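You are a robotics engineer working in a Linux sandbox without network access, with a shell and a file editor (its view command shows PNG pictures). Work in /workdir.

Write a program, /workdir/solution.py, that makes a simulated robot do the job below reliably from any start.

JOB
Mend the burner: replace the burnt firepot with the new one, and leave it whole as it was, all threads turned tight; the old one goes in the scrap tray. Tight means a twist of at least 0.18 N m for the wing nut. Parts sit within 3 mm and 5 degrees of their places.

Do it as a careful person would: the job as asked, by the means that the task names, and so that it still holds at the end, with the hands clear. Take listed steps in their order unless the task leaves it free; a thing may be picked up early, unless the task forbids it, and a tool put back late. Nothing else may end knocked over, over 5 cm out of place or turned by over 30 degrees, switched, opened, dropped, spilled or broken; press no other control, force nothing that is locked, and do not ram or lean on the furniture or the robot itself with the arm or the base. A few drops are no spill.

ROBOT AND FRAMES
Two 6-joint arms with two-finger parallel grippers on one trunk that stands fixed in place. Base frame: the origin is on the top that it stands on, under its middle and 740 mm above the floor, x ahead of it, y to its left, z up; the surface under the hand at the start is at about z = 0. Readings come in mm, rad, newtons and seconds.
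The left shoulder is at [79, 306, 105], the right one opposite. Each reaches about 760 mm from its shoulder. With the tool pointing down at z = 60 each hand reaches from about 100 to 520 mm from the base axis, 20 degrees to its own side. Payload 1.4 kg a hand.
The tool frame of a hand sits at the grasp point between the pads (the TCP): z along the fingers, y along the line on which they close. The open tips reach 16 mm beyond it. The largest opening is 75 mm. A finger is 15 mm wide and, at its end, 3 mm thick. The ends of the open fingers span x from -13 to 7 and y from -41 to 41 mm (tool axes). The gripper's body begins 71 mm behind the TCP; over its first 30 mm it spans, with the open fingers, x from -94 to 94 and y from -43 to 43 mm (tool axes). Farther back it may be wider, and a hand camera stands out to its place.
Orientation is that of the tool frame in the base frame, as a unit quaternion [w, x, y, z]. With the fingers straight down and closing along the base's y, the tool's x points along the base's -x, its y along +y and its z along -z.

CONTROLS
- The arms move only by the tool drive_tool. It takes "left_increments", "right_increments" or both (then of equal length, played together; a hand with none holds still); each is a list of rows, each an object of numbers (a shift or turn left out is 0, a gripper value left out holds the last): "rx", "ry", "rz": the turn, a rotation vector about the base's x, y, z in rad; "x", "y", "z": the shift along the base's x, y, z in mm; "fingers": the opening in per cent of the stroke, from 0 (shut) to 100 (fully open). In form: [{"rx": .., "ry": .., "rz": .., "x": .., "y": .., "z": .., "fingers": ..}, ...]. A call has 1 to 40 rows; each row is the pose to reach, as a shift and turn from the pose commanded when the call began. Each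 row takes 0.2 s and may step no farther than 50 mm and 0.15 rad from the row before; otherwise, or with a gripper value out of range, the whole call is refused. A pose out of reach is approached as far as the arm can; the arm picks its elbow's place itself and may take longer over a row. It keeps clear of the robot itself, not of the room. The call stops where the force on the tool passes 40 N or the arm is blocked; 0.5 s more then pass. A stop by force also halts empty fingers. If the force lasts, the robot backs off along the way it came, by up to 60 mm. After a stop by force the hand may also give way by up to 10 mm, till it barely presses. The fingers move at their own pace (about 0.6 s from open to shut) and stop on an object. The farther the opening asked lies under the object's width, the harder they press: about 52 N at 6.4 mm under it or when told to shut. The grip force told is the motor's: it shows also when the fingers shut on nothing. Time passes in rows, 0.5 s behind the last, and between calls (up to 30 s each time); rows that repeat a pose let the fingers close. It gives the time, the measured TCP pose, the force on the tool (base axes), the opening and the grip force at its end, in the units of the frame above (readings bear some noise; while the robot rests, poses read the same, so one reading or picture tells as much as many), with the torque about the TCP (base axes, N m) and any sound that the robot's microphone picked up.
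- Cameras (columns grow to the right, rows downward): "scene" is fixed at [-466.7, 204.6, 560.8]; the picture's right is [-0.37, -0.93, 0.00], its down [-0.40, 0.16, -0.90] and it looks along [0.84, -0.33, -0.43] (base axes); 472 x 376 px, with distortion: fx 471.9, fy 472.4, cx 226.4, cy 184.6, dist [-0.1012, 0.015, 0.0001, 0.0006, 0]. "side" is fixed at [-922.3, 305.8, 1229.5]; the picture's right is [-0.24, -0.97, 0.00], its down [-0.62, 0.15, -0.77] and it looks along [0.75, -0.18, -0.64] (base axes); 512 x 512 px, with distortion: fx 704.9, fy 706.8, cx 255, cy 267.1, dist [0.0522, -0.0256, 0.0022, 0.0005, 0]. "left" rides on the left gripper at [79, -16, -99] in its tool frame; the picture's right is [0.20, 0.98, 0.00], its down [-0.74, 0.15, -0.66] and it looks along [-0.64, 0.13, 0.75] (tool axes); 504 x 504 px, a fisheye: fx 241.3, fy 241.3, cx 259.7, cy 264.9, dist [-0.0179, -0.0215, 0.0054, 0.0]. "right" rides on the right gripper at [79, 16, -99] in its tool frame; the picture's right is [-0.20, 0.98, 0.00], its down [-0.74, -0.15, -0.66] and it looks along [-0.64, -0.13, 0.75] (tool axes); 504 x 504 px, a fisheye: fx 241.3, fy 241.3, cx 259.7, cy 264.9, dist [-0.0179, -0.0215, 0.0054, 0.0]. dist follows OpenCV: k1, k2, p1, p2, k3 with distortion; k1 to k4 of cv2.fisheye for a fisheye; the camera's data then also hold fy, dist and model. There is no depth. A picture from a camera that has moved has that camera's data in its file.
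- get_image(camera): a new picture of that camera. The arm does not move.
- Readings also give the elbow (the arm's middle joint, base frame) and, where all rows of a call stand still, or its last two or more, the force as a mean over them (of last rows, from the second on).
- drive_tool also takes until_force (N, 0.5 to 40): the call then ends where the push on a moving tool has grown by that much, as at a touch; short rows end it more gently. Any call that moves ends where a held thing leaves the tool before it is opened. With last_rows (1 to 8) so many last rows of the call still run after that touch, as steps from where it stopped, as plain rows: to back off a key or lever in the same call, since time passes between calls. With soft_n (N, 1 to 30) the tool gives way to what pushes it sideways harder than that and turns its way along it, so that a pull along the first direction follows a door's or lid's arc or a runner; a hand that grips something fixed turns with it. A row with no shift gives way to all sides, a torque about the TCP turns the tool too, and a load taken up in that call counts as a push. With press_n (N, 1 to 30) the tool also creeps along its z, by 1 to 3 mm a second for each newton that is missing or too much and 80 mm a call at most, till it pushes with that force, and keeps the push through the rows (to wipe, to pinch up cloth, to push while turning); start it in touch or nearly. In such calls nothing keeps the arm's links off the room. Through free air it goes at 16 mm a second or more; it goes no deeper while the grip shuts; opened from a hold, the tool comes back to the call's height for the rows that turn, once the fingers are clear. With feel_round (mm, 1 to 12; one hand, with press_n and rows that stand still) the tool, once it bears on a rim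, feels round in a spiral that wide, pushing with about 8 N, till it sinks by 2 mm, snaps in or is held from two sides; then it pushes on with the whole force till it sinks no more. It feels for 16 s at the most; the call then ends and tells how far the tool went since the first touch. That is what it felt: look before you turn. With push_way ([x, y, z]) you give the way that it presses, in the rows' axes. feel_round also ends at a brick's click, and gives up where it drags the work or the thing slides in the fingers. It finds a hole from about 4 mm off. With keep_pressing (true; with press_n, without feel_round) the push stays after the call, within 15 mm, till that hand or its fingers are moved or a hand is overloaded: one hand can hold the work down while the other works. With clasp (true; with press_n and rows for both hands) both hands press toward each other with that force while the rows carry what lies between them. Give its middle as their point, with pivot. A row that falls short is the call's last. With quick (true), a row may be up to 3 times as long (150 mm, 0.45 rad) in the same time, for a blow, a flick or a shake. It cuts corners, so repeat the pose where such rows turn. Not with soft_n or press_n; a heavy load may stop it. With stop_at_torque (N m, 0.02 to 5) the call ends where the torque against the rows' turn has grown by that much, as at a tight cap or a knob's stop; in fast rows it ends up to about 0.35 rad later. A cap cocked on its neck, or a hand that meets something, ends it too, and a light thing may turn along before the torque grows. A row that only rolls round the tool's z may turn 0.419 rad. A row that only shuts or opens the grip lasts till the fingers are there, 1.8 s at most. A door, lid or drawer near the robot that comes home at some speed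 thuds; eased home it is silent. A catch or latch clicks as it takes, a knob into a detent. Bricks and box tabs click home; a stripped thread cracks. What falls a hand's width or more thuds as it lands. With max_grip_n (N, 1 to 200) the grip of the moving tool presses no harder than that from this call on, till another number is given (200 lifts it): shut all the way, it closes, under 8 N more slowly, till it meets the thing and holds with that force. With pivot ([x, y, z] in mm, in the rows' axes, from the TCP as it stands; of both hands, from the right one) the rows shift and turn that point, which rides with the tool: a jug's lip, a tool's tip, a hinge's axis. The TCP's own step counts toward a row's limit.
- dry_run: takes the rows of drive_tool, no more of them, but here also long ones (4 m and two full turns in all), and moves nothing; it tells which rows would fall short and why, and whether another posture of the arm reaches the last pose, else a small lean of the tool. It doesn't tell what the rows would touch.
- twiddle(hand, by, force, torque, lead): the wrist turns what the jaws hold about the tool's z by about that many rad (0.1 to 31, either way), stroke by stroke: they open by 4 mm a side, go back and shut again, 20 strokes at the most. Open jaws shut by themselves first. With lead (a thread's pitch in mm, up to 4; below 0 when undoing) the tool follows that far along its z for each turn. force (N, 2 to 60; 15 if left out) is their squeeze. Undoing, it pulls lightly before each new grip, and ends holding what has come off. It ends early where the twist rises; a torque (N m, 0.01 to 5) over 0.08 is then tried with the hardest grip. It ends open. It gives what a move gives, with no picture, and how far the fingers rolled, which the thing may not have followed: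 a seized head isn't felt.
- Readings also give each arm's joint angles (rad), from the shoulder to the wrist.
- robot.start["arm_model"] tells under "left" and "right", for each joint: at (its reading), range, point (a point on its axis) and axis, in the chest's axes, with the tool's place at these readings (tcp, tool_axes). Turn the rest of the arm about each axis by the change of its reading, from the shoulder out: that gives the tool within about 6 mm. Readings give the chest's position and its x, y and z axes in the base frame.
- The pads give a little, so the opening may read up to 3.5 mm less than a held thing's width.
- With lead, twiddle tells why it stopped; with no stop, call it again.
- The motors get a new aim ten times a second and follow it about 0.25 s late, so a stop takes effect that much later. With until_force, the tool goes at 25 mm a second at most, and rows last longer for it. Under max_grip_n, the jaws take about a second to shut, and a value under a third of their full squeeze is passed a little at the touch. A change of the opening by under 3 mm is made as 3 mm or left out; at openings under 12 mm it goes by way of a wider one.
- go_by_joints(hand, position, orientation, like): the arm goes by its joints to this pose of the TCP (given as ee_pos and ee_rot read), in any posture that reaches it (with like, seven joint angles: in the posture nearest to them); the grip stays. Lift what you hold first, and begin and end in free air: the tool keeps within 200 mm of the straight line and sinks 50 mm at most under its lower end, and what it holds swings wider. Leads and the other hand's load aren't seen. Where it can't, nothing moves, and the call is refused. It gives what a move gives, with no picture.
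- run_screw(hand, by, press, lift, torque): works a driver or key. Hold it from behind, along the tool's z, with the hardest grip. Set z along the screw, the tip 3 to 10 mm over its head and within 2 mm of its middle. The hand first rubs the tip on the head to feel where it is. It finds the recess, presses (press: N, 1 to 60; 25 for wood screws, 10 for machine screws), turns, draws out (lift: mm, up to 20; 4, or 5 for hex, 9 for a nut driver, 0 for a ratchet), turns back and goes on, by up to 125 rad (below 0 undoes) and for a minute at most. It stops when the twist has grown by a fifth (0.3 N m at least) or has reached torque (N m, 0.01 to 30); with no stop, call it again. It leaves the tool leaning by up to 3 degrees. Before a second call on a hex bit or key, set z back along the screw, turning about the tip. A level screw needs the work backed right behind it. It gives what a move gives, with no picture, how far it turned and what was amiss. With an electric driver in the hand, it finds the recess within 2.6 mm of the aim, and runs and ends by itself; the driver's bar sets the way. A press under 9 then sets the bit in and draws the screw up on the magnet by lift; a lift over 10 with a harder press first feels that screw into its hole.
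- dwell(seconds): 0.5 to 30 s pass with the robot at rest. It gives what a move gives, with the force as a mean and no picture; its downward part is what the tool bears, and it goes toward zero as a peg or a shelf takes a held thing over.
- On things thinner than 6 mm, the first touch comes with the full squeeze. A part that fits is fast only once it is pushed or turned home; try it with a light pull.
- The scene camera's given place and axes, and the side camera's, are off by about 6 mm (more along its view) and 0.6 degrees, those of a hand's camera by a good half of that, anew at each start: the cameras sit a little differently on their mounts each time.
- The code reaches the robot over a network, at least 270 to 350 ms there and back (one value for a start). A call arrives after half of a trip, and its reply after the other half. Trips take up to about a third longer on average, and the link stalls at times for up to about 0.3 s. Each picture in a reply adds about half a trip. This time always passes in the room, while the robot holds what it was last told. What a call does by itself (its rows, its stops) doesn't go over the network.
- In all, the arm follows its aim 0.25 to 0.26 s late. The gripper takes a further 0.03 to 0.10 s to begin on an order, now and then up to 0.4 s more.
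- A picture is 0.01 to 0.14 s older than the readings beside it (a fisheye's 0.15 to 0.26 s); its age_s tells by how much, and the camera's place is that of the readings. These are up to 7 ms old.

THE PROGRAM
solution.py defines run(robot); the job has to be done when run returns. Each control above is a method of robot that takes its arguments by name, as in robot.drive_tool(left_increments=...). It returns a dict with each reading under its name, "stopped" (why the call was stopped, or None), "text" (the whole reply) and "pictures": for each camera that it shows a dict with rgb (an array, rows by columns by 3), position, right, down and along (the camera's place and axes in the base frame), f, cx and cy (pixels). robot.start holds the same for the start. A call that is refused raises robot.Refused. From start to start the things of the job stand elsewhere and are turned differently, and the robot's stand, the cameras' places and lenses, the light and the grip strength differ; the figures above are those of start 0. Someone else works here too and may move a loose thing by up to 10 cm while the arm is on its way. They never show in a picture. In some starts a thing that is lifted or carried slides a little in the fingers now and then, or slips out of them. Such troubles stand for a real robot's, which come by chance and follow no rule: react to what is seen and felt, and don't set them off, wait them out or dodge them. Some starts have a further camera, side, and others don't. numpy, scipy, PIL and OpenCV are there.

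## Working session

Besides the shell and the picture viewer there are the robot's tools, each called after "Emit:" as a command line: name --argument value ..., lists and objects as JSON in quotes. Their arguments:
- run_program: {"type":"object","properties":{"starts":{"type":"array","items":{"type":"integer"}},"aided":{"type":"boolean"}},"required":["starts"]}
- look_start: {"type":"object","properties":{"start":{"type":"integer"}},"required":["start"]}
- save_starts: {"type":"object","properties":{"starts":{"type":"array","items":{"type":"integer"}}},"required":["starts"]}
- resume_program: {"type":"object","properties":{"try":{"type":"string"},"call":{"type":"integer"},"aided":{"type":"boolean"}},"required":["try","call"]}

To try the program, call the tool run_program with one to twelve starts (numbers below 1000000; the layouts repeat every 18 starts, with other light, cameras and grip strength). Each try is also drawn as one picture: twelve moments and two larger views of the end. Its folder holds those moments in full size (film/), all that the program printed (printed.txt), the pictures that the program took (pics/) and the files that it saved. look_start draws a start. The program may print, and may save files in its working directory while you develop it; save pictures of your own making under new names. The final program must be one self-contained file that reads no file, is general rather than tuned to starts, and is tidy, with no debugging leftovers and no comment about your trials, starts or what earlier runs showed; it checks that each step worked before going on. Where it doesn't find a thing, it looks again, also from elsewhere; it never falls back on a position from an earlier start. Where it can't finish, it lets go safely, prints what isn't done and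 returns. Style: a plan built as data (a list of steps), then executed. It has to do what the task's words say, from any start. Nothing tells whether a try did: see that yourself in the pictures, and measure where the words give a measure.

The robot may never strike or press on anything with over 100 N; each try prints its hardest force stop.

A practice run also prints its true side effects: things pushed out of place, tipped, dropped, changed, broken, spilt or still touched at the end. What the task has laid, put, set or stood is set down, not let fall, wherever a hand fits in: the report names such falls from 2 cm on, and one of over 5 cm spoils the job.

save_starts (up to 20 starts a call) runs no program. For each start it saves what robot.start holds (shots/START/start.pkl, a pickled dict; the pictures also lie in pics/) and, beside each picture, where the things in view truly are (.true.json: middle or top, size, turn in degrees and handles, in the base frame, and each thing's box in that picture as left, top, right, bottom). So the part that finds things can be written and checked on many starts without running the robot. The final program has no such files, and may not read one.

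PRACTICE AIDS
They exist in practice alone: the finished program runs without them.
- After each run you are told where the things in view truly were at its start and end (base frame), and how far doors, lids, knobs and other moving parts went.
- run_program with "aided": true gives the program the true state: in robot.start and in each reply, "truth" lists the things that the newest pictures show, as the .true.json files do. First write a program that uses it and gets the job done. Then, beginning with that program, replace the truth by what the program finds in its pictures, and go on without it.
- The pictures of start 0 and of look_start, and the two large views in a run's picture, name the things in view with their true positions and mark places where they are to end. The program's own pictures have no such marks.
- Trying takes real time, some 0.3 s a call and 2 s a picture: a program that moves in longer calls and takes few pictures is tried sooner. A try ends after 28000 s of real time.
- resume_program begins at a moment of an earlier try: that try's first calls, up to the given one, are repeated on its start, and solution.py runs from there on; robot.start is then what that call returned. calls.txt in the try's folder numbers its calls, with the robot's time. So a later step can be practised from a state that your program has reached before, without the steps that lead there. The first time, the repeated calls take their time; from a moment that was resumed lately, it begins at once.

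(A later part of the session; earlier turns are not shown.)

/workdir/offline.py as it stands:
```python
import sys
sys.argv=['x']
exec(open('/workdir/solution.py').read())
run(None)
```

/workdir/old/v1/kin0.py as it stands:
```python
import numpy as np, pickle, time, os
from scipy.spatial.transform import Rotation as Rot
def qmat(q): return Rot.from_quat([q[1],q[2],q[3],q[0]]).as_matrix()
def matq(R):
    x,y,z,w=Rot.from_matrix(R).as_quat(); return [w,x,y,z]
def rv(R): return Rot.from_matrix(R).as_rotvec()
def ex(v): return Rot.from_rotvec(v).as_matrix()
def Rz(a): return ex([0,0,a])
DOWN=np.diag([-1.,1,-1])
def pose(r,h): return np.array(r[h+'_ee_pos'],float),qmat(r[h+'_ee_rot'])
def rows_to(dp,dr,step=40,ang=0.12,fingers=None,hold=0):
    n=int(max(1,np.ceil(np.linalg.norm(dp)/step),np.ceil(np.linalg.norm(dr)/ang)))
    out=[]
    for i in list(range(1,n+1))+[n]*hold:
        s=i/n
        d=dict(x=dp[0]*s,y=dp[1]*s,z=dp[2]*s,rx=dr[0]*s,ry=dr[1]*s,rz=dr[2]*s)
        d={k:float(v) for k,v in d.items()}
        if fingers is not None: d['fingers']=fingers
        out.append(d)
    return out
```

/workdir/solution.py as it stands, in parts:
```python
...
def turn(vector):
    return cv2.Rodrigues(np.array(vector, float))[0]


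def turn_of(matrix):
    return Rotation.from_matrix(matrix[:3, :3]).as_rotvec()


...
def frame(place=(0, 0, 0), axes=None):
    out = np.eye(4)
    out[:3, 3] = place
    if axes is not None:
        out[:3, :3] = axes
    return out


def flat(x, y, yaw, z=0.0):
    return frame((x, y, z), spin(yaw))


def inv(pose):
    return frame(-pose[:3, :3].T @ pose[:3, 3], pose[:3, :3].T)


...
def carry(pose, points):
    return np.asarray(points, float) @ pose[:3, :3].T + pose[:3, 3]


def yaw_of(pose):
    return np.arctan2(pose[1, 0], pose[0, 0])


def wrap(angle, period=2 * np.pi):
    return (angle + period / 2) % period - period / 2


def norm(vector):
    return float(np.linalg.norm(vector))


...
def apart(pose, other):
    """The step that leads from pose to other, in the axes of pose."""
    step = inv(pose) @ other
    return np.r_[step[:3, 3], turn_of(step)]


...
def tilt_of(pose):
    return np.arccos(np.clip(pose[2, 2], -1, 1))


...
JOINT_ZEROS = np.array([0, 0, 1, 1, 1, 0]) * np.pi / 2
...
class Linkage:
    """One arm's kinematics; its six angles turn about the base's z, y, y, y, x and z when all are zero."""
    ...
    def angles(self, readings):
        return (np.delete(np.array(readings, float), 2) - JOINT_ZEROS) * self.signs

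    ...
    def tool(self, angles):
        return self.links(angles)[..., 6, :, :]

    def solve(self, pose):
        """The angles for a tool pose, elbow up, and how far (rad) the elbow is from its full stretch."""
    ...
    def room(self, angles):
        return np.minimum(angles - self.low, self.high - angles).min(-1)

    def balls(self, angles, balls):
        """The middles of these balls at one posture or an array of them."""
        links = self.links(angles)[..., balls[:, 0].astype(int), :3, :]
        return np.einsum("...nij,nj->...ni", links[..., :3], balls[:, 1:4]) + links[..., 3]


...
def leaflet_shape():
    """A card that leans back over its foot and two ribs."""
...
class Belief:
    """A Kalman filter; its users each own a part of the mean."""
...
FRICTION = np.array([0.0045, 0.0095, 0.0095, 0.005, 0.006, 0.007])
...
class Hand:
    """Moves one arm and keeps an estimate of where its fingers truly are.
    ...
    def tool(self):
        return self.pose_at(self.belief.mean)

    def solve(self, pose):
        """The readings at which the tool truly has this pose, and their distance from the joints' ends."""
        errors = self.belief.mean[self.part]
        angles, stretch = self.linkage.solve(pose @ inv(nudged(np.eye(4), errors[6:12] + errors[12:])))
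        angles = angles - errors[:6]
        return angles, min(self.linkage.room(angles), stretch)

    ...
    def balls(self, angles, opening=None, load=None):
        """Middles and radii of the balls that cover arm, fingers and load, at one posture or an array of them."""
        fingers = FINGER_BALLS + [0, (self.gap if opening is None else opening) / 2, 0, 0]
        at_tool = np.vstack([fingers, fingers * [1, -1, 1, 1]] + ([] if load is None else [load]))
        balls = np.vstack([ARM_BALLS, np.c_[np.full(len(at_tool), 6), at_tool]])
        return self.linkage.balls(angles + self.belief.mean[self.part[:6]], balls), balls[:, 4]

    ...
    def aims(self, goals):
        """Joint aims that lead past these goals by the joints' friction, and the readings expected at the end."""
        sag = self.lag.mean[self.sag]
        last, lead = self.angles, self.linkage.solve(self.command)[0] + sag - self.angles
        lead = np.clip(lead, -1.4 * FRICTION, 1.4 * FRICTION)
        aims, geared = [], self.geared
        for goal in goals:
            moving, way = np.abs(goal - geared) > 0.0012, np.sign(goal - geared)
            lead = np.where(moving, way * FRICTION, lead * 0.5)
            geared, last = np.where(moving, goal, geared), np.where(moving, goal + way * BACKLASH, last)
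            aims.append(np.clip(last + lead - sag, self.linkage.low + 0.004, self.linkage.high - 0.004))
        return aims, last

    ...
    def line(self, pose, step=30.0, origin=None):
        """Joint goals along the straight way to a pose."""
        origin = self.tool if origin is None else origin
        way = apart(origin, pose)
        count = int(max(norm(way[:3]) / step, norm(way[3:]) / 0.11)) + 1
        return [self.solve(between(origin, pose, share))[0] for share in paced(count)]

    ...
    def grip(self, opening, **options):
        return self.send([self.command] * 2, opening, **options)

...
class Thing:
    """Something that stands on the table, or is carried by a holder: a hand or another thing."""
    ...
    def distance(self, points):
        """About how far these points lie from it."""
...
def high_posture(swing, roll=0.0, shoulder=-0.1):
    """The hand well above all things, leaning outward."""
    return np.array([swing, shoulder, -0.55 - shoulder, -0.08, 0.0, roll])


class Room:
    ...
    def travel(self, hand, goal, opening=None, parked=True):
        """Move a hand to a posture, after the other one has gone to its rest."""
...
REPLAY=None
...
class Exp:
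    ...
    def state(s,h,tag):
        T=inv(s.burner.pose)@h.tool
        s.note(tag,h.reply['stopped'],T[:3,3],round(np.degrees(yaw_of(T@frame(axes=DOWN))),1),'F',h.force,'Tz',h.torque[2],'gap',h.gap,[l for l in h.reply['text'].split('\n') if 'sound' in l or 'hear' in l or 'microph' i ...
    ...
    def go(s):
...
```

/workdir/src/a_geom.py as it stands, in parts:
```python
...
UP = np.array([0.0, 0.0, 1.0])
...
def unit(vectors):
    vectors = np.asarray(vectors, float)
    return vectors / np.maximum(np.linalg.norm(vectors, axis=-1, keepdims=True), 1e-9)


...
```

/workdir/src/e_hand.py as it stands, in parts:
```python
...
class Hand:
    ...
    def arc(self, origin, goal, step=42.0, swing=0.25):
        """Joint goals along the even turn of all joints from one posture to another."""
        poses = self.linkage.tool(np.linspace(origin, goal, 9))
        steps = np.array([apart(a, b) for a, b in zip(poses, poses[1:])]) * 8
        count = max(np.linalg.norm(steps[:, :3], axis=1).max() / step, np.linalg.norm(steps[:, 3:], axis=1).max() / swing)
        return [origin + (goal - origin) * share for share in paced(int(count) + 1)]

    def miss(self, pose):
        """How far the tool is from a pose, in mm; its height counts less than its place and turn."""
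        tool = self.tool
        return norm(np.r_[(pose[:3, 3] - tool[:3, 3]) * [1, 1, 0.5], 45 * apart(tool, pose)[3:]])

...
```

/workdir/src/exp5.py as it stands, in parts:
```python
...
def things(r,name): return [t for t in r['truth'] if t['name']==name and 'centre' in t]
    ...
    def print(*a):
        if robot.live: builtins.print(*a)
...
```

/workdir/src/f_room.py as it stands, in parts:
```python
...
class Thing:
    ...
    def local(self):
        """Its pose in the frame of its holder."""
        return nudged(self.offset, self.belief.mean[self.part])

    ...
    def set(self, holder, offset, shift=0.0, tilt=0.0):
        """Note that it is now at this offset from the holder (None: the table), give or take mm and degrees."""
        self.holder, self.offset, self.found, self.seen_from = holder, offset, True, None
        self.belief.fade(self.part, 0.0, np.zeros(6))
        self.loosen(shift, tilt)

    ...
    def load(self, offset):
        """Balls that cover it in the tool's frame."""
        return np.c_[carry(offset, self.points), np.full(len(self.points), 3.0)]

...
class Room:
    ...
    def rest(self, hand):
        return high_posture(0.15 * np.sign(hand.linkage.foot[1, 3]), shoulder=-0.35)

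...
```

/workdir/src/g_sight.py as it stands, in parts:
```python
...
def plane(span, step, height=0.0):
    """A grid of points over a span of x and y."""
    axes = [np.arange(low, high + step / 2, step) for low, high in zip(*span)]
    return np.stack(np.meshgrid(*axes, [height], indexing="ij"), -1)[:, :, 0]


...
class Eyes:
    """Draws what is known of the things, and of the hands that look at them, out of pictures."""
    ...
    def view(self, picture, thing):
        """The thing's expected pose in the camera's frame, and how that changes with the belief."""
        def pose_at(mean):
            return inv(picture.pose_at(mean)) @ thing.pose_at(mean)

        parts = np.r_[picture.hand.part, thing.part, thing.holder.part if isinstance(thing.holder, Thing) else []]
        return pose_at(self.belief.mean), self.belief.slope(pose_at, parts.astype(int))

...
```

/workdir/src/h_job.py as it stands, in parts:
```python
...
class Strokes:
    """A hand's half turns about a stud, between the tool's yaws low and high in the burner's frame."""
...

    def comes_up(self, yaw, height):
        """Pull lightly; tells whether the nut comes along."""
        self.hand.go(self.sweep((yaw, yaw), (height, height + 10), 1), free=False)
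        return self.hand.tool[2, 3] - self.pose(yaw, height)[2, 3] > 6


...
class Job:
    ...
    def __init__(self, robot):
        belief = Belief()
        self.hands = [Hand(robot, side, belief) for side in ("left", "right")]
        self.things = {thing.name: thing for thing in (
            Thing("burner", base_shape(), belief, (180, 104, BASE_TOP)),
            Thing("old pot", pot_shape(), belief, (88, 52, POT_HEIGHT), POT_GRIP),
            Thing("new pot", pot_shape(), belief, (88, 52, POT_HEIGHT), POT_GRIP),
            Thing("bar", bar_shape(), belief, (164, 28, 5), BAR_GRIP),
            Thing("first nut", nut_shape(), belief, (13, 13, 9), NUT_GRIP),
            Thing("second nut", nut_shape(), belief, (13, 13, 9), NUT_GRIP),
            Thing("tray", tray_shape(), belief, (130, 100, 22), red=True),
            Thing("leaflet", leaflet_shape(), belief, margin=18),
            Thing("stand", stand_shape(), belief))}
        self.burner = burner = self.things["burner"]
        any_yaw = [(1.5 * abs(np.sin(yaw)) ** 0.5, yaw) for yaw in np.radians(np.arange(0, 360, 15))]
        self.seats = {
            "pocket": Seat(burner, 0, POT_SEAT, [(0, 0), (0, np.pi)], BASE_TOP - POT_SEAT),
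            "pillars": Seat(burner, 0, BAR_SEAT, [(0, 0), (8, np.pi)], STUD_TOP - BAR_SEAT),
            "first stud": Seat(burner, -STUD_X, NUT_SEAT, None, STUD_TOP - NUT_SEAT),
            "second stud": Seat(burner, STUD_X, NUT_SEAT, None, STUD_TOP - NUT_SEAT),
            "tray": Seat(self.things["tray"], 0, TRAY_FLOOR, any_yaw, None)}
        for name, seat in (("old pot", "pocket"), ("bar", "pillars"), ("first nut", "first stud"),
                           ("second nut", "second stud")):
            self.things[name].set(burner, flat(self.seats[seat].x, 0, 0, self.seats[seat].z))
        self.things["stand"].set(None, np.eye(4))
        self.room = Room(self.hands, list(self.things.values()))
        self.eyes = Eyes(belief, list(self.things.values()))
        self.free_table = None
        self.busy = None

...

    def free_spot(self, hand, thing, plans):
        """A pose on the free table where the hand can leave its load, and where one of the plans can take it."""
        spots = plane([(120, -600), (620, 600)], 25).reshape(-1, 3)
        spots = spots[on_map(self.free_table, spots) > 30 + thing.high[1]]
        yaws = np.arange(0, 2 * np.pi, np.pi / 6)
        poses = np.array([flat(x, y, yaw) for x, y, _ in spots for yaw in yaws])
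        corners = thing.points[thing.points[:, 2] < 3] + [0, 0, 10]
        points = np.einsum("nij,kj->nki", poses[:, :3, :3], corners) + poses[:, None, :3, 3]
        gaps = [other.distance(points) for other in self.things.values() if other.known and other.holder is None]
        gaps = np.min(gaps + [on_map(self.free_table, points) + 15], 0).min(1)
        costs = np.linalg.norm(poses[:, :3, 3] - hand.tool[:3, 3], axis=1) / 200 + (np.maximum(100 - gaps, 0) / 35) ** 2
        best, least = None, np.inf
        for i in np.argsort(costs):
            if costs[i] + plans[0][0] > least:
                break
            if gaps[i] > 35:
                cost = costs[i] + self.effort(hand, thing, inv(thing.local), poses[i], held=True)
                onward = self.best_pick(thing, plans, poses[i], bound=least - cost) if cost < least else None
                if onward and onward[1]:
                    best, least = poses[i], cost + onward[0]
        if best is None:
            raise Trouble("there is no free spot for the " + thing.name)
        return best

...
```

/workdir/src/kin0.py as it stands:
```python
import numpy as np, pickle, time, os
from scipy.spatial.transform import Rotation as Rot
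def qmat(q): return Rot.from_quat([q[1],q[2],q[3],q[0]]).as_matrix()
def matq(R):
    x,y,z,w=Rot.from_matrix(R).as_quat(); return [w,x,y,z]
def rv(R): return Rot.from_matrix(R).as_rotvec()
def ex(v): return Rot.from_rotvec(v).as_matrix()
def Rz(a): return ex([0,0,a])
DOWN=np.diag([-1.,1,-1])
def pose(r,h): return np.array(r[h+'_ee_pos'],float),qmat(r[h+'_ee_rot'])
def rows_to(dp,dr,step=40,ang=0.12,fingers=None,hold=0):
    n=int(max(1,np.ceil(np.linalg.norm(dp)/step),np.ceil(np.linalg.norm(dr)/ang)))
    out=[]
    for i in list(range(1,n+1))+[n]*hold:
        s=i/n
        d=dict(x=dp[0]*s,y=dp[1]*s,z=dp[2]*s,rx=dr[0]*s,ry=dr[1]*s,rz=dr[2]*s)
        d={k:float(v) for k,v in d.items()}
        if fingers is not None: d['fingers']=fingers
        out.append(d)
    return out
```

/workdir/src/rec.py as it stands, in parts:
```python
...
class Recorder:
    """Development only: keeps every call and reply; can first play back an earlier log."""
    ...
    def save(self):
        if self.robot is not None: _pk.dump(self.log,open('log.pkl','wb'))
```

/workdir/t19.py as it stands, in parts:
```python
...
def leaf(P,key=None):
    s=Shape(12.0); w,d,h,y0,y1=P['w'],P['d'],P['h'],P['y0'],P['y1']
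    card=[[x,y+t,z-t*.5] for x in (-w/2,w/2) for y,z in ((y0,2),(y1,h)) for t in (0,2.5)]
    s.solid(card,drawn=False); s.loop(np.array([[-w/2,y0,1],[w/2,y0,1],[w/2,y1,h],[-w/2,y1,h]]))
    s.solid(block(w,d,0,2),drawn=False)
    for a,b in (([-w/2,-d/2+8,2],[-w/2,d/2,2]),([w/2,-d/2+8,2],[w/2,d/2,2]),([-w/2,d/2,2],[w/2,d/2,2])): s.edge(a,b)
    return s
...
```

```bash
cd /workdir && cat src/rec.py fake.py dev.py u1.py w1.py w5.py
```

```text
import pickle as _pk, time as _tm
class Recorder:
    """Development only: keeps every call and reply; can first play back an earlier log."""
    def __init__(self, robot, replay=None):
        self.robot=robot; self.Refused=robot.Refused if robot else ValueError; self.old=[]
        if replay:
            self.old=_pk.load(open(replay[0],'rb'))[:replay[1]+1]
        self.start=self.old[0][2] if replay else robot.start
        self.log=[('start',{},self.start)]
    def __getattr__(self,name):
        def call(**k):
            i=len(self.log)
            if i<len(self.old):
                assert self.old[i][0]==name,(i,name,self.old[i][0])
                self.log.append(self.old[i]); return self.old[i][2]
            if self.robot is None: raise SystemExit('end of log')
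            r=getattr(self.robot,name)(**k); self.log.append((name,k,r)); return r
        return call
    @property
    def live(self): return len(self.log)>=len(self.old)
    def save(self):
        if self.robot is not None: _pk.dump(self.log,open('log.pkl','wb'))
"""A kinematic stand-in for the robot, to catch plain bugs and check planning without the simulator."""
import pickle,json,sys,time,numpy as np,os
class Fake:
    class Refused(Exception): pass
    def __init__(s,n,G):
        s.G=G; s.start=pickle.load(open(f'/workdir/shots/{n}/start.pkl','rb')); th=[]
        for c in ('scene','side','left','right'):
            for t in json.load(open(f'/workdir/shots/{n}/pics/000_{c}.true.json'))['things']:
                t={k:v for k,v in t.items() if k!='box'}
                if t not in th: th.append(t)
        s.start['truth']=th; s.state={k:v for k,v in s.start.items() if k not in('pictures','truth')}
        s.L={h:G['Linkage'](s.start,h) for h in('left','right')}; s.cmd={h:s.L[h].tool(s.L[h].angles(s.start[h+'_joint angles'])) for h in s.L}
    def get_image(s,camera): return {'pictures':{camera:s.start['pictures'][camera]}}
    def drive_tool(s,**k):
        G=s.G
        for h in s.L:
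            rows=k.get(h+'_increments')
            if not rows: continue
            last=T0=s.cmd[h]; L=s.L[h]; q=L.angles(s.state[h+'_joint angles']); F=G['FRICTION']
            assert 1<=len(rows)<=40
            for w in rows:
                T=G['frame'](T0[:3,3]+[w['x'],w['y'],w['z']],G['turn']([w['rx'],w['ry'],w['rz']])@T0[:3,:3]); d=G['apart'](last,T); m=3 if k.get('quick') else 1
                assert np.linalg.norm(d[:3])<=50*m and np.linalg.norm(d[3:])<=.15*m,d
                a,st=L.solve(T); last=T
                if L.room(a)<-1e-3 or st<-.12: print('out of reach',h,L.room(a),st)
                q=np.clip(q,a-F,a+F)
                if 'fingers' in w: s.state[h+'_finger_gap']=max(w['fingers']*.75,13.5)
            s.cmd[h]=T; s.state[h+'_joint angles']=list(np.insert(q/L.signs+G['JOINT_ZEROS'],2,0)); s.state['t']=round(s.state['t']+len(rows)*.2+.85,1)
        s.state['stopped']=None
        return dict(s.state)
if __name__=='__main__':
    G={}; exec(compile(open('/workdir/solution.py').read(),'solution.py','exec'),G)
    os.makedirs('/tmp/fake/start3',exist_ok=True); os.chdir('/tmp/fake/start3')
    G['Exp'].observe=lambda *a:True
    for n in map(int,sys.argv[1:]):
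        open('notes.txt','w'); t=time.time(); r=Fake(n,G); G['run'](r)
        print(n,round(time.time()-t),[' '.join(x[:5] for x in l.split()[2:6]) for l in open('notes.txt') if l.split()[2] in('strokes','move')])
import numpy as np, cv2, json, pickle, glob, sys, time, os
np.set_printoptions(precision=2,suppress=True,linewidth=170)
def load(*names):
    g=globals()
    for n in names: exec(compile(open(f'/workdir/src/{n}.py').read(),n,'exec'),g)
from scipy.optimize import least_squares
load('a_geom')
def getpic(path):
    d=json.load(open(path[:-4]+'.json')); d['rgb']=cv2.imread(path)[:,:,::-1]
    return Picture(d)
def crop(pic,x,y,w,h,k=3,gam=0.7):
    im=pic.rgb[:,:,::-1]
    im=cv2.copyMakeBorder(im,300,300,300,300,cv2.BORDER_CONSTANT)[y+300:y+h+300,x+300:x+w+300]
    im=(255*(im/255.)**gam).astype(np.uint8)
    return cv2.resize(im,None,fx=k,fy=k,interpolation=cv2.INTER_CUBIC)
def dots(im,uv,x,y,k,col=(0,255,0),r=1):
    for u,v in uv:
        if abs(u)<3000 and abs(v)<3000: cv2.circle(im,(int(round(((u-x+.5)*k-.5)*16)),int(round(((v-y+.5)*k-.5)*16))),int(r*16),col,-1,cv2.LINE_AA,4)
    return im
def overlay(pic,items,w=260,h=190,k=3,at=None,r=1):
    """items: list of (shape, pose in camera frame)"""
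    uvs=[pic.pixels(carry(T,s.showing(inv(T)[:3,3])[:,:3])) for s,T in items]
    c=(uvs[0].max(0)+uvs[0].min(0))/2 if at is None else at
    x,y=int(np.clip(c[0],0,504)-w/2),int(np.clip(c[1],0,504)-h/2)
    im=crop(pic,x,y,w,h,k)
    for uv,col in zip(uvs,[(0,255,0),(255,0,255),(255,255,0),(0,0,255),(255,0,0)]*3): dots(im,uv,x,y,k,col,r)
    return im
def grid(ims,n,path='/workdir/pics/z.png'):
    ims=list(ims)
    while len(ims)%n: ims.append(np.zeros_like(ims[0]))
    cv2.imwrite(path,np.vstack([np.hstack(ims[i:i+n]) for i in range(0,len(ims),n)]))
load('b_fit')
def bundle(build,x0,items,free=None,iters=6,spreads=(1.5,1.2,1,1,.8,.8),verbose=True):
    """items: list of [pic, pose, screens, key]; build(params dict,key)->Shape with stable edge order"""
    P=dict(x0); names=free or list(P)
    for it in range(iters):
        H=np.zeros((len(names),)*2); g=np.zeros(len(names)); cache={}
        for item in items:
            pic,T,scr,key=item[:4]
            if key not in cache:
                s=build(P,key); D=[]
                for n in names:
                    Q=dict(P);Q[n]+=1e-2; s2=build(Q,key)
                    from scipy.spatial import cKDTree
                    _,j=cKDTree(s2.edges[:,:3]).query(s.edges[:,:3])
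                    d=(s2.edges[j,:3]-s.edges[:,:3])/1e-2; d[np.linalg.norm(d,axis=1)>5]=0
                    D.append(d)
                cache[key]=(s,np.stack(D,-1),cKDTree(s.edges[:,:3]))
            s,D,tree=cache[key]
            cov=item[4] if len(item)>4 else doubt(20,10)
            g0=item[5] if len(item)>5 else T
            f=settle(pic,s,T,g0,cov,scr,spreads=(spreads[it],)*3); T=item[1]=f.pose
            pts,uv,nr,w=outline(pic,s,T,scr)
            off,tr=nearest_edges(pic,uv,nr,spreads[it]); h=w*tr/(tr+.15)
            J=np.einsum('ni,nij->nj',nr,slopes(pic,T,pts))
            Jp=np.einsum('nj,njk->nk',J[:,:3],D[tree.query(pts)[1]])
            A=J.T@(J*h[:,None])+np.linalg.inv(cov); Bm=J.T@(Jp*h[:,None])
            H+=Jp.T@(Jp*h[:,None])-Bm.T@np.linalg.solve(A,Bm)
            g+=Jp.T@(h*off)-Bm.T@np.linalg.solve(A,J.T@(h*off)-np.linalg.inv(cov)@apart(g0,T))
        d=np.linalg.solve(H+np.eye(len(names))*2,g)
        for n,v in zip(names,d): P[n]+=v
    if verbose: print({n:(round(float(P[n]),2),round(float(e),2)) for n,e in zip(names,np.sqrt(np.diag(np.linalg.inv(H+1e-3*np.eye(len(names))))))})
    return P
def tool_of(r,h):
    q=r[h+'_ee_rot']; return frame(r[h+'_ee_pos'],Rotation.from_quat(list(q[1:])+list(q[:1])).as_matrix())
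load('c_arm','d_models','e_hand','f_room','g_sight')
def whole():
    return base_shape().add(pot_shape(),frame((0,0,22))).add(bar_shape(),frame((0,0,82)))
def truth(r,name):
    t=[t for t in r['truth'] if t['name']==name and 'centre' in t][0]
    return flat(t['centre'][0],t['centre'][1],np.radians(t['yaw']))
def scatter(x,y,c=None,xl=None,yl=None,w=250,h=230,title=''):
    im=np.full((h,w,3),255,np.uint8); xl=xl or (np.min(x),np.max(x)); yl=yl or (np.min(y),np.max(y))
    X=lambda v:int(np.clip((v-xl[0])/(xl[1]-xl[0]+1e-9),0,1)*(w-11)+5); Y=lambda v:int((1-np.clip((v-yl[0])/(yl[1]-yl[0]+1e-9),0,1))*(h-21)+15)
    cv2.line(im,(X(0),0),(X(0),h),(200,)*3); cv2.line(im,(0,Y(0)),(w,Y(0)),(200,)*3); cv2.rectangle(im,(0,0),(w-1,h-1),(0,0,0))
    for a,b,k in zip(x,y,np.zeros(len(x)) if c is None else np.clip(c,-1,1)): cv2.circle(im,(X(a),Y(b)),2,(int(255*max(-k,0)),int(160*(1-abs(k))),int(255*max(k,0))),-1)
    cv2.putText(im,'%s x%.3g..%.3g y%.2g..%.2g'%(title,*xl,*yl),(3,11),0,.36,(0,0,0)); return im
from dev import *
def logpic(run,i):
    L=logs(run); r=L[i][2]; k=L[i][1].get('camera'); return Picture(r['pictures'][k]),r,k
_l={}
def logs(run):
    if run not in _l: _l[run]=pickle.load(open(f'/workdir/runs/{run}/log.pkl','rb'))
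    return _l[run]
def boxcrop(run,i,name,w=200,h=150,k=2.5,gam=.6):
    p,r,c=logpic(run,i); t=[t for t in r['truth'] if t['name']==name and 'centre' in t][0]
    uv=p.pixels(carry(inv(p.pose),[t['centre']]))[0]
    return crop(p,int(uv[0]-w/2),int(uv[1]-h/2),w,h,k,gam)
if __name__=='__main__':
    run='008_start3'
    grid([boxcrop(run,i,'burner base',220,170,2.2) for i in (260,262,264)]+[boxcrop(run,i,'new firepot',121,94,4)[:374,:484] for i in (266,268,270,272,274,276)],3)
from dev import *
class R: pass
def setup(L):
    r=R(); r.start=L[0][2]; B=Belief(); H={k:Hand(r,k,B) for k in('left','right')}
    for k,h in H.items(): h.find_mount(h.frame_picture(r.start['pictures'][k]))
    T=dict(burner=Thing('burner base',base_shape(),B,(180,104,50)),old=Thing('burnt firepot',pot_shape(),B,(88,52,60)),bar=Thing('baffle bar',bar_shape(),B,(164,28,5)),
      new=Thing('new firepot',pot_shape(),B,(88,52,60)),tray=Thing('scrap tray',tray_shape(),B,(130,100,22),red=True),stand=Thing('stand',stand_shape(),B))
    T['stand'].set(None,np.eye(4)); T['old'].set(T['burner'],frame((0,0,22))); T['bar'].set(T['burner'],frame((0,0,82)))
    return B,H,T,Eyes(B,list(T.values()))
def alltruth(L):
    th={}
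    for n,k,r in L:
        for t in r.get('truth',[]):
            if 'centre' in t: th[t['name']]=flat(*t['centre'][:2],np.radians(t['yaw']))@frame((0,-15*(t['name']=='burner base'),0))
    return th
if __name__=='__main__':
  out=[]
  for s in map(int,sys.argv[1:]):
    L=pickle.load(open(f'runs/007_start{s}/log.pkl','rb')); B,H,T,E=setup(L); th=alltruth(L); j=0; t0=time.time()
    for n,k,r in L[1:]:
        if n!='get_image':
            for h in H.values(): h.take(r)
            continue
        h=H[k['camera']]; p=h.frame_picture(r['pictures'][k['camera']])
        for key in("burner","tray","new")*(j%9 in(1,2,3,4,5)):
            t=T[key]; f=E.elsewhere(p,t)
            if f.count:
                P=p.pose_at(B.mean)@f.pose; d=inv(th[t.name])@P
                out.append((s,j,key,f.share,f.count,f.colour,norm(d[:2,3]),np.degrees(wrap(yaw_of(d),np.pi*(1+(key=='burner')))),P[2,3],np.degrees(tilt_of(P)),norm(f.pose[:3,3])))
        j+=1
    print(s,time.time()-t0)
  pickle.dump(out,open(f'/tmp/w1_{sys.argv[1]}.pkl','wb'))
from w1 import *
ims=[]
for s in map(int,sys.argv[1:]):
    L=pickle.load(open(f'runs/007_start{s}/log.pkl','rb')); B,H,T,E=setup(L); th=alltruth(L); j=0; t0=time.time(); pics=[]
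    for n,k,r in L[1:]:
        if n!='get_image':
            for h in H.values(): h.take(r)
            continue
        if j%9 in(1,2,4,5): pics.append(H[k['camera']].frame_picture(r['pictures'][k['camera']]))
        j+=1
    for key in('burner','tray','new'): E.discover(pics,T[key])
    t1=time.time(); views=[(p,p.pose_at(B.mean)) for p in pics]; bare=bare_table(views); P,sc=leaflet_pose(views,bare)
    def err(P,Q,per): d=inv(Q)@P; return np.r_[d[:3,3],np.degrees(wrap(yaw_of(d),per))].round(0).astype(int)
    print(s,round(t1-t0),round(time.time()-t1),*[err(T[k].pose,th[T[k].name],np.pi) for k in('burner','tray','new')],'leaf',err(P,th['leaflet'],2*np.pi),round(sc,2))
    im=cv2.resize(cv2.cvtColor((bare*255).astype(np.uint8),cv2.COLOR_GRAY2BGR),None,fx=2,fy=2)
    for Q,c in((P,(0,0,255)),(th['leaflet'],(0,255,0))): cv2.polylines(im,[((carry(Q,ring(420,193,0,0))[:,1::-1]-TABLE_SPAN[0,::-1])/CELL*2).astype(np.int32)],True,c)
    ims.append(im[::-1,::-1])
pickle.dump(ims,open(f'/tmp/w5_{sys.argv[1]}.pkl','wb'))
```

```bash
cd /workdir && df -h . | tail -1; du -sh runs; ls runs | tr '\n' ' '; ls -la runs/008_start3 | head -20; python3 -c "
import pickle
L=pickle.load(open('runs/008_start3/log.pkl','rb'))
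print(len(L))
for i in (1,2,3,4,5,6,7,8): print(L[i][0],list(L[i][1]),list(L[i][2].get('pictures',{})), L[i][2].get('t'))
r=[x for x in L if x[0]=='get_image'][3][2]
print(list(r)); print(r['truth'][:3]); print({k:v for k,v in r['pictures'][list(r['pictures'])[0]].items() if k!='rgb'})
r=[x for x in L if x[0]=='drive_tool'][13][2]
print(list(r)); print(r['text'])
"; cat shots/3/pics/000_scene.true.json | head -c 2500
```

```text
/dev/vda        252G  3.5G   78G   5% /
1.8G	runs
002_start3 003_start12 003_start16 003_start9 004_start10 004_start12 004_start16 004_start2 004_start7 004_start9 005_start9 006_start9 007_start0 007_start1 007_start10 007_start11 007_start13 007_start2 007_start3 007_start4 007_start5 007_start6 007_start7 007_start8 008_start0 008_start12 008_start16 008_start3 008_start5 008_start9 009_start12 009_start3 010_start12 010_start9 011_start0 011_start12 011_start16 011_start3 011_start5 011_start9 total 78404
drwxr-xr-x  4 agent agent     4096 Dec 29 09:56 .
drwxr-xr-x 42 agent agent     4096 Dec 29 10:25 ..
-rw-r--r--  1 agent agent     8584 Jan  1  1970 calls.txt
drwxr-xr-x  2 agent agent     4096 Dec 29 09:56 film
-rw-r--r--  1 agent agent  1352670 Jan  1  1970 film.png
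-rw-r--r--  1 agent agent 78805299 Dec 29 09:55 log.pkl
-rw-r--r--  1 agent agent    16461 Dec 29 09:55 notes.txt
drwxr-xr-x  2 agent agent    12288 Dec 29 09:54 pics
-rw-r--r--  1 agent agent       20 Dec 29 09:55 printed.txt
-rw-r--r--  1 agent agent    57008 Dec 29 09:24 solution.py
385
drive_tool ['left_increments', 'quick'] [] 7.2
get_image ['camera'] ['left'] None
drive_tool ['right_increments', 'quick'] [] 10.5
get_image ['camera'] ['right'] None
drive_tool ['right_increments', 'quick'] [] 14.6
get_image ['camera'] ['right'] None
drive_tool ['right_increments', 'quick'] [] 21.7
get_image ['camera'] ['right'] None
['stopped', 'text', 'taken', 'truth', 'pictures']
[{'name': 'burner base', 'centre': [313.0, -40.0, 48.0], 'size': [180.0, 134.0, 95.0], 'yaw': -64.0, 'tilt': 0, 'foot_top_z': [0.0, 95.0]}, {'name': 'new firepot', 'centre': [312.0, -230.0, 30.0], 'size': [90.0, 54.0, 60.0], 'yaw': 135.0, 'tilt': 0, 'foot_top_z': [0.0, 60.0]}, {'name': 'baffle bar', 'centre': [300.0, -46.0, 92.0], 'size': [164.0, 28.0, 20.0], 'yaw': -64.0, 'tilt': 0, 'foot_top_z': [82.0, 102.0]}]
{'position': array([184.2,  -5.7, 461.5]), 'right': array([0.8495, 0.1536, 0.5047]), 'down': array([-0.0135, -0.9501,  0.3119]), 'along': array([ 0.5274, -0.2718, -0.805 ]), 'f': 241.3, 'cx': 259.7, 'cy': 264.9, 'fy': 241.3, 'dist': array([-0.0179, -0.0215,  0.0054,  0.    ]), 'model': 'fisheye', 'age_s': 0.182}
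['stopped', 'text', 't', 'left_ee_pos', 'left_ee_rot', 'left_force', 'left_ft_torque', 'left_finger_gap', 'left_grasp_force', 'left_joint angles', 'left_elbow', 'right_ee_pos', 'right_ee_rot', 'right_force', 'right_ft_torque', 'right_finger_gap', 'right_grasp_force', 'right_joint angles', 'right_elbow', "left joints allow a turn about the tool's z of", 'chest position', 'chest axes', 'truth', 'pictures']
t: 49.7
left_ee_pos: [267.3, 7.9, 102.7]
left_ee_rot: [0.007, 0.551, 0.834, -0.026]
left_force: [1.4, -2.5, 0.1]
left_ft_torque: [0.02, -0.05, -0.01]
left_finger_gap: 55.0
left_grasp_force: 0.1
left_joint angles: [0.96, 0.478, 0.0, 1.312, 1.319, 1.527, -0.206]
left_elbow: [141.0, 183.9, 339.0]
right_ee_pos: [267.6, -331.2, 310.5]
right_ee_rot: [0.307, 0.072, 0.949, -0.022]
right_force: [0.0, 1.0, 1.3]
right_ft_torque: [0.01, 0.07, -0.05]
right_finger_gap: 75.0
right_grasp_force: 0.1
right_joint angles: [-0.152, -0.36, 0.0, 1.382, 1.494, 1.567, 0.0]
right_elbow: [-12.1, -289.1, 351.9]
left joints allow a turn about the tool's z of: [1.92, -2.269]
chest position: [0.2, -0.0, 104.9]
chest axes: [[1.0, 0.0, 0.0], [0.0, 1.0, 0.0], [0.0, 0.0, 1.0]]
{"time_s": 0.0, "things": [{"name": "burner base", "centre": [313.0, -40.0, 48.0], "size": [180.0, 134.0, 95.0], "yaw": -64.0, "tilt": 0, "foot_top_z": [0.0, 95.0], "box": [197, 210, 253, 245]}, {"name": "new firepot", "centre": [312.0, -230.0, 30.0], "size": [90.0, 54.0, 60.0], "yaw": 135.0, "tilt": 0, "foot_top_z": [0.0, 60.0], "box": [261, 208, 284, 233]}, {"name": "baffle bar", "centre": [300.0, -46.0, 92.0], "size": [164.0, 28.0, 20.0], "yaw": -64.0, "tilt": 0, "foot_top_z": [82.0, 102.0], "box": [205, 206, 245, 220]}, {"name": "wing nut", "centre": [270.0, 15.0, 98.0], "size": [38.0, 15.0, 22.0], "yaw": -64.0, "tilt": 0, "foot_top_z":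 [87.0, 109.0], "box": [205, 209, 214, 217]}, {"name": "wing nut", "centre": [330.0, -107.0, 98.0], "size": [38.0, 15.0, 22.0], "yaw": -64.0, "tilt": 0, "foot_top_z": [87.0, 109.0], "box": [238, 200, 244, 208]}, {"name": "burnt firepot", "centre": [300.0, -46.0, 52.0], "size": [90.0, 54.0, 60.0], "yaw": -64.0, "tilt": 0, "foot_top_z": [22.0, 82.0], "box": [212, 211, 239, 227]}, {"name": "scrap tray", "top": [467.0, -332.0, 4.0], "size": [124.0, 94.0], "yaw": 51.0}, {"name": "scrap tray", "centre": [467.0, -332.0, 11.0], "size": [130.0, 100.0, 22.0], "yaw": 51.0, "tilt": 0, "foot_top_z": [0.0, 22.0], "box": [267, 199, 301, 216]}, {"name": "white tile shard", "centre": [127.0, 480.0, 9.0], "size": [63.0, 33.0, 17.0], "yaw": -136.0, "tilt": 0, "foot_top_z": [0.0, 17.0], "box": [66, 261, 84, 275]}, {"name": "leaflet", "centre": [444.0, 139.0, 133.0], "size": [420.0, 193.0, 265.0], "yaw": -47.0, "tilt": 0, "foot_top_z": [0.0, 265.0], "box": [130, 143, 223, 248]}]}
```

```bash
cd /workdir && mkdir -p old/scripts && mv t?.py t??.py u[2-9].py u??.py v?.py w[2-4].py offline.py old/scripts/ 2>/dev/null; mv old/scripts/u7.py . ; mv src/exp*.py src/kin0.py old/scripts/; rm -f fits8.pkl err.pkl
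cat > build.sh <<'EOF'
#!/bin/bash
# usage: build.sh final | build.sh dev [run n] | build.sh to FILE
cd /workdir
core() { first=1; for f in src/[a-i]_*.py; do [ $first ] || { echo; echo; }; first=; cat $f; done; }
if [ "$1" = final ]; then core > solution.py; exit; fi
if [ -n "$2" ]; then R="REPLAY=('/workdir/runs/$2/log.pkl',$3)"; else R="REPLAY=None"; fi
(core; cat src/rec.py; echo "$R"; cat src/z_dev.py) > solution.py
EOF
cat > src/z_dev.py <<'EOF'
# ---- development only
import traceback as _tb
class Dev:
    out=None; rec=None; job=None; depth=0; hook=None
    names={'burner':'burner base','old pot':'burnt firepot','new pot':'new firepot','bar':'baffle bar','first nut':'wing nut','second nut':'wing nut','tray':'scrap tray','leaflet':'leaflet'}
def _f(v,n=1): return '['+' '.join('%.*f'%(n,x) for x in np.ravel(v))+']'
def _p(P): return _f(np.r_[P[:3,3],np.degrees([yaw_of(P),tilt_of(P)])])
def note(*a):
    L=Dev.rec.log; t=next((r['t'] for _,_,r in reversed(L) if 't' in r),0)
    print(len(L)-1,round(t),' '*Dev.depth+str(a[0]),*a[1:],file=Dev.out,flush=True)
def _truth(thing):
    r=Dev.rec.log[-1][2]; c=[t for t in r.get('truth',[]) if t['name']==Dev.names.get(thing.name) and 'centre' in t]
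    if not c: return ''
    P=thing.pose; mid=carry(P,[0,0,(thing.low[2]+thing.high[2])/2])
    t=min(c,key=lambda t:norm(t['centre']-mid)); T=flat(*t['centre'][:2],np.radians(t['yaw']),t['centre'][2])@frame((0,-15*(thing.name=='burner'),0))
    return 'err '+_f(np.r_[mid-T[:3,3],np.degrees(wrap(yaw_of(P)-yaw_of(T),np.pi))],0)+' tilt%s'%t['tilt']
def _short(a):
    return a.name if isinstance(a,Thing) else a.side if isinstance(a,Hand) else '' if isinstance(a,(np.ndarray,Seat,list,Strokes)) or callable(a) else '%.2f'%a if isinstance(a,float) else str(a)[:12]
def _trace(cls,name,after=None):
    old=getattr(cls,name)
    def new(self,*a,**k):
        if not after: note(name,*filter(None,map(_short,a)))
        Dev.depth+=1; t0=_tm.process_time()
        try: r=old(self,*a,**k)
        except Exception as e:
            if not getattr(e,'noted',0): note('!!',repr(e)[:200]); e.noted=1
            raise
        finally: Dev.depth-=1
        if after: note(name,after(self,r,*a,**k),'cpu%.1f'%(_tm.process_time()-t0) if _tm.process_time()-t0>1.5 else '')
        return r
    new.__name__=name; setattr(cls,name,new); return new
_fits=[]
def _keep(name):
    old=getattr(Eyes,name)
    def new(self,p,t): f=old(self,p,t); _fits.append((name,f)); return f
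    setattr(Eyes,name,new)
_keep('expected'); _keep('elsewhere')
_see=Eyes.see
def _see2(self,p,t):
    del _fits[:]; before=self.view(p,t)[0]; t0=_tm.process_time(); r=_see(self,p,t); after=self.view(p,t)[0]; d=apart(before,after)
    note('see',t.name,'OK' if r else 'NO',*['%s%.2f/%.0f/c%.0f%s'%(n[:2],f.share,f.count,f.cost,'/%.2f'%f.colour if n[1]=='l' else '') for n,f in _fits],'d',_f(np.r_[d[:3],np.degrees(d[3:])]),
         'loc' if t.holder else 'at',_p(t.local) if not isinstance(t.holder,Hand) else _f(np.r_[t.local[:3,3],np.degrees(turn_of(t.local@frame(axes=DOWN)))]),_truth(t),'cpu%.1f'%(_tm.process_time()-t0) if _tm.process_time()-t0>1.5 else '')
    if Dev.hook: Dev.hook(self,p,t,list(_fits),before)
    return r
Eyes.see=_see2
for _n in 'wake survey look_for come_to aim pick set_down fetch lay_aside discard fit_in come_to_nut unscrew start_thread screw_on recover give_up rest'.split():
    _o=getattr(Job,_n); _w=_trace(Job,_n)
    PLAN[:]=[s._replace(action=_w) if s.action is _o else s for s in PLAN]
_trace(Job,'plans',lambda s,r,t,seat:' '.join('%s%.1f/%.0f'%(h.side[0],c,np.degrees(np.pi-tilt_of(g))) for c,h,g in r[:3]))
_trace(Job,'free_spot',lambda s,r,*a:_p(r))
_trace(Job,'tighten',lambda s,r,st,n,e:'%s enough %.2f read %.2f'%(r,e,st.hand.torque[2]))
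_trace(Job,'seated',lambda s,r,t,seat:'%s %s'%(r,_p(inv(flat(seat.x,0,0,seat.z))@inv(seat.support.pose)@t.pose)))
_trace(Job,'taken',lambda s,r,h,t,g:'%s gap %.1f lean %.0f'%(h.side,h.gap,np.degrees(np.pi-tilt_of(g))))
_trace(Job,'set_nut',lambda s,r,n,seat,y,h:'%.2f '%h+'gap %.1f tq %.2f F%s %s'%(s.busy.gap,s.busy.torque[2],_f(s.busy.force,0),_truth(n)) if s.busy else '')
_trace(Eyes,'discover',lambda s,r,p,t:'%s %s %s %s'%(t.name,r,_p(t.pose),_truth(t)))
_trace(Room,'way',lambda s,r,h,*a:'%s vias %d gap %.0f'%(h.side,len(r[0])-1,r[1]))
_trace(Hand,'find_mount',lambda s,r,*a:'%.2f'%r)
_trace(Hand,'reach',lambda s,r,P,*a,**k:'miss %.1f'%s.miss(P)+' '+_f(s.tool[:3,3]-P[:3,3])+' F'+_f(s.force,0))
_trace(Hand,'lower',lambda s,r,*a,**k:'%.1f'%r+' F'+_f(s.force,0))
_trace(Strokes,'comes_up',lambda s,r,y,h:'%s %.1f F%s'%(r,s.hand.tool[2,3]-s.pose(y,h)[2,3],_f(s.hand.force,0)))
_send=Hand.send
def _send2(self,*a,**k):
    r=_send(self,*a,**k)
    if r: note('STOP',self.side,str(r)[:90],'F',_f(self.force,0),'tq%.2f'%self.torque[2])
    return r
Hand.send=_send2
_init=Job.__init__
def _init2(self,r): Dev.job=self; _init(self,r)
Job.__init__=_init2
_run=run
def run(robot):
    Dev.out=open('notes.txt','w'); Dev.rec=Recorder(robot,REPLAY); Dev.depth=0
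    try: _run(Dev.rec)
    except Exception: note('CRASH',_tb.format_exc()); print('CRASH',_tb.format_exc()[-300:])
    finally: Dev.rec.save()
EOF
cat > fake.py <<'EOF'
"""A kinematic stand-in for the robot and the things, to catch plain bugs and check planning without the simulator."""
import pickle,json,sys,time,numpy as np,os
G={}; exec(compile(open('/workdir/solution.py').read(),'solution.py','exec'),G); globals().update({k:v for k,v in G.items() if not k.startswith('__')})
class Fake:
    class Refused(Exception): pass
    def __init__(s,n):
        s.start=pickle.load(open(f'/workdir/shots/{n}/start.pkl','rb')); s.true={}
        for c in ('scene','side','left','right'):
            f=f'/workdir/shots/{n}/pics/000_{c}.true.json'
            for t in json.load(open(f))['things'] if os.path.exists(f) else []:
                if 'centre' in t: s.true[t['name']]=flat(*t['centre'][:2],np.radians(t['yaw']))@frame((0,-15*(t['name']=='burner base'),0))
        s.state={k:v for k,v in s.start.items() if k not in('pictures','truth')}; s.least={}; s.strokes=0
        s.L={h:Linkage(s.start,h) for h in('left','right')}; s.cmd={h:s.L[h].tool(s.L[h].angles(s.start[h+'_joint angles'])) for h in s.L}
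        B=Belief(); s.leaf=Thing('leaflet',leaflet_shape(),B); s.leaf.set(None,s.true['leaflet'])
    def get_image(s,camera): s.state['t']+=.5; return {'pictures':{camera:s.start['pictures'][camera]}}
    def drive_tool(s,**k):
        s.state['stopped']=None
        for h in s.L:
            rows=k.get(h+'_increments')
            if not rows: continue
            hand=Dev.job.hands[h=='right']
            last=T0=s.cmd[h]; L=s.L[h]; q=L.angles(s.state[h+'_joint angles']); F=FRICTION
            assert 1<=len(rows)<=40
            for w in rows:
                T=frame(T0[:3,3]+[w['x'],w['y'],w['z']],turn([w['rx'],w['ry'],w['rz']])@T0[:3,:3]); d=apart(last,T); m=3 if k.get('quick') else 1
                assert np.linalg.norm(d[:3])<=50*m and np.linalg.norm(d[3:])<=.15*m,d
                a,st=L.solve(T); last=T
                if L.room(a)<-1e-3 or st<-.12: note('out of reach',h,L.room(a),st)
                q=np.clip(q,a-F,a+F)
                m,r=hand.balls(q,load=hand.burden); g=(s.leaf.distance(m)-r).min(); key=Fake.step
                s.least[key]=min(s.least.get(key,999),g)
                if 'fingers' in w: s.state[h+'_finger_gap']=max(w['fingers']*.75,Fake.width)
            s.cmd[h]=T; s.state[h+'_joint angles']=list(np.insert(q/L.signs+JOINT_ZEROS,2,0)); s.state['t']=round(s.state['t']+len(rows)*.2+.85,1)
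            s.state[h+'_ft_torque']=[0,0,.05]
            if Fake.tight and k.get('stop_at_torque',1)<.2: s.state['stopped']='torque'; s.state[h+'_ft_torque']=[0,0,.5]
        return dict(s.state)
Fake.step='wake'; Fake.width=13.5; Fake.tight=True
def survey(job):
    r=Dev.rec.robot; Fake.step='survey'
    for hand,(swing,roll) in itertools.product(job.hands,OVERVIEWS[0]): job.room.travel(hand,high_posture(-swing*np.sign(hand.linkage.foot[1,3]),roll))
    for n in('burner','tray','new pot','leaflet'): job.things[n].set(None,r.true[Dev.names[n]])
    cells=plane(TABLE_SPAN,CELL); bare=(cells[...,0]>110)&(cells[...,0]<800)&(abs(cells[...,1])<650)
    for n in('burner','tray','new pot','leaflet'): bare&=job.things[n].distance(cells+[0,0,1.])>12
    job.free_table=CELL*cv2.distanceTransform(np.pad(bare,1).astype(np.uint8),cv2.DIST_L2,5)[1:-1,1:-1]
PLAN[1]=PLAN[1]._replace(action=survey)
def wrapstep(a):
    def f(job,*x):
        Fake.step=a.__name__
        if x: Fake.width=x[0].grip.width
        return a(job,*x)
    return f
PLAN[:]=[s._replace(action=wrapstep(s.action)) for s in PLAN]
Eyes.see=lambda *a:True
Hand.find_mount=lambda *a:1
def lower(self,pose,heights): self.go(self.line(pose,5),free=False); return 0
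Hand.lower=lower
Strokes.comes_up=lambda s,y,h:Fake.step=='unscrew'
Job.tighten=lambda *a:True
Recorder.save=lambda s:None
if __name__=='__main__':
    for n in map(int,sys.argv[1:]):
        os.makedirs(f'/tmp/fake/{n}',exist_ok=True); os.chdir(f'/tmp/fake/{n}')
        t=time.time(); r=Fake(n); print(n,end=' '); run(r)
        print('  cpu',round(time.time()-t),'t',round(r.state['t']),'calls',len(Dev.rec.log),'leaf',{k:int(v) for k,v in r.least.items() if v<30},[l.split()[3][0]+l.split()[-1] for l in open('notes.txt') if l.split()[2:3]==['taken']],flush=True)
EOF
./build.sh dev; export OMP_NUM_THREADS=1 OPENBLAS_NUM_THREADS=1; timeout 500 python3 fake.py 3
```

```text
3 The burner is mended.
  cpu 23 t 652 calls 305 leaf {'wake': -13} ['l0', 'r0', 'r0', 'r0', 'r0', 'r0', 'r4', 'r0']
```

```bash
cd /workdir; export OMP_NUM_THREADS=1 OPENBLAS_NUM_THREADS=1; (timeout 550 python3 fake.py 0 1 2 4 5 6 7 8 > /tmp/f1.txt 2>&1 &  timeout 550 python3 fake.py 9 10 11 12 13 14 15 16 > /tmp/f2.txt 2>&1; wait); cat /tmp/f1.txt /tmp/f2.txt | cut -c1-260
```

```text
0 The burner is mended.
  cpu 20 t 670 calls 311 leaf {'wake': -6} ['l0', 'l0', 'l0', 'r8', 'r8', 'l0', 'l0', 'l0']
1 The burner is mended.
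  cpu 20 t 651 calls 307 leaf {} ['l0', 'l8', 'l0', 'l45', 'l0', 'l0', 'l0', 'l8']
2 Trouble: no hand reaches the place of the old pot
Trouble: no hand reaches the place of the old pot
Trouble: no hand reaches the place of the old pot
Trouble: no hand reaches the place of the old pot
Trouble: no hand reaches the place of the old pot
Trouble: no hand reaches the place of the old pot
Not done: put the burnt firepot in the scrap tray; set the new firepot in the burner; put the baffle bar back; screw the first wing nut on, tight; screw the second wing nut on, tight; take the hands clear
  cpu 10 t 324 calls 145 leaf {'wake': 17} ['r0', 'r0', 'r0']
4 The burner is mended.
  cpu 23 t 684 calls 314 leaf {'wake': 24, 'discard': 27, 'fit_in': 28} ['l0', 'l0', 'l0', 'l55', 'l0', 'l0', 'l0', 'l0']
5 The burner is mended.
  cpu 22 t 646 calls 301 leaf {'wake': 11} ['r0', 'r4', 'r0', 'r0', 'r0', 'r0', 'r0', 'r4']
6 The burner is mended.
  cpu 21 t 650 calls 307 leaf {'wake': -7} ['r0', 'r0', 'r0', 'r45', 'r16', 'r0', 'r0', 'r0']
7 The burner is mended.
  cpu 21 t 665 calls 304 leaf {'wake': 21} ['l0', 'l0', 'l0', 'r16', 'r8', 'l0', 'l0', 'l0']
8 The burner is mended.
  cpu 23 t 655 calls 308 leaf {'wake': 14, 'fit_in': 27} ['l0', 'r0', 'r0', 'r24', 'l8', 'r0', 'r0', 'r0']
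9 The burner is mended.
  cpu 19 t 647 calls 306 leaf {} ['r0', 'r0', 'r0', 'r0', 'r8', 'r0', 'r0', 'r0']
10 The burner is mended.
  cpu 24 t 650 calls 306 leaf {} ['l0', 'l0', 'l0', 'l35', 'l0', 'l0', 'l0', 'l0']
11 The burner is mended.
  cpu 22 t 661 calls 311 leaf {} ['l0', 'l0', 'l0', 'l45', 'r8', 'l0', 'l0', 'l0']
12 The burner is mended.
  cpu 24 t 644 calls 303 leaf {} ['r0', 'r0', 'r0', 'r24', 'r0', 'r0', 'r0', 'r0']
13 The burner is mended.
  cpu 24 t 674 calls 310 leaf {'wake': 22} ['l0', 'l4', 'l0', 'r24', 'r0', 'l0', 'l0', 'r0']
14 The burner is mended.
  cpu 27 t 651 calls 306 leaf {'wake': 10} ['l0', 'r0', 'r0', 'r8', 'r0', 'r0', 'l0', 'r0']
15 The burner is mended.
  cpu 21 t 666 calls 308 leaf {'wake': -1} ['l0', 'l0', 'l0', 'r8', 'r8', 'l0', 'l0', 'l0']
16 The burner is mended.
  cpu 22 t 653 calls 303 leaf {} ['r0', 'r0', 'r0', 'r0', 'r0', 'r0', 'r0', 'r0']
```

```bash
cd /workdir; export OMP_NUM_THREADS=1 OPENBLAS_NUM_THREADS=1; cat > /tmp/a1.py <<'EOF'
import sys; sys.path.insert(0,'/workdir')
from fake import *
np.set_printoptions(precision=1,suppress=True,linewidth=170)
for n in range(17):
    r=Fake(n); job=Job(r)
    out=[]
    for hand in job.hands:
        back = unit((hand.linkage.foot[:3, 3] - hand.tool[:3, 3]) * [1, 1, 0])
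        g=[hand.angles]+hand.line(frame(120 * back + 30 * UP) @ hand.tool); g2=hand.arc(g[-1],job.room.rest(hand))
        m,rr=hand.balls(np.array(g)); d=(r.leaf.distance(m)-rr)
        m,rr=hand.balls(np.array(g2)); d2=(r.leaf.distance(m)-rr)
        if min(d.min(),d2.min())<30: out.append((hand.side,d.min(1).round(),d[0].argmin(),d2.min().round()))
    print(n,*out)
    if n==2: print({k:np.r_[v[:2,3],np.degrees(yaw_of(v))].round() for k,v in r.true.items()})
EOF
python3 /tmp/a1.py
```

```text
0 ('left', array([ 4.,  6., -4.,  3., -6., -4.,  4.,  8.]), np.int64(10), np.float64(12.0))
1
2 ('left', array([22., 18., 20., 21., 22., 26., 31., 36.]), np.int64(10), np.float64(38.0))
{'burner base': array([289., -67., -68.]), 'new firepot': array([ 408., -207.,   22.]), 'baffle bar': array([289., -67., -68.]), 'wing nut': array([ 314., -130.,  -68.]), 'burnt firepot': array([289., -67., -68.]), 'white tile shard': array([ 304.,  374., -136.]), 'leaflet': array([549.,  60., -31.]), 'scrap tray': array([ 743., -276.,   82.])}
3 ('left', array([ -0.,   4.,  -4., -12.,  -5.,  12.,  21.,  28.]), np.int64(13), np.float64(30.0))
4 ('left', array([23., 24., 26., 28., 31., 34., 35., 36.]), np.int64(29), np.float64(34.0))
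5 ('left', array([ 3., 11., 24., 38., 53., 68., 79., 75.]), np.int64(33), np.float64(78.0))
6 ('left', array([-10.,  -7.,  -3.,   4.,  12.,  19.,  25.,  27.]), np.int64(12), np.float64(22.0))
7 ('left', array([16., 22., 33., 47., 61., 75., 84., 88.]), np.int64(12), np.float64(77.0))
8 ('left', array([13., 14., 17., 21., 24., 28., 30., 31.]), np.int64(28), np.float64(33.0))
9
10
11
12
13 ('left', array([17., 23., 33., 46., 59., 73., 81., 85.]), np.int64(33), np.float64(80.0))
14 ('left', array([ 5., 11., 22., 36., 51., 66., 76., 80.]), np.int64(33), np.float64(70.0))
15 ('left', array([-7., -1., 12., 33., 53., 68., 71., 70.]), np.int64(20), np.float64(68.0))
16
```

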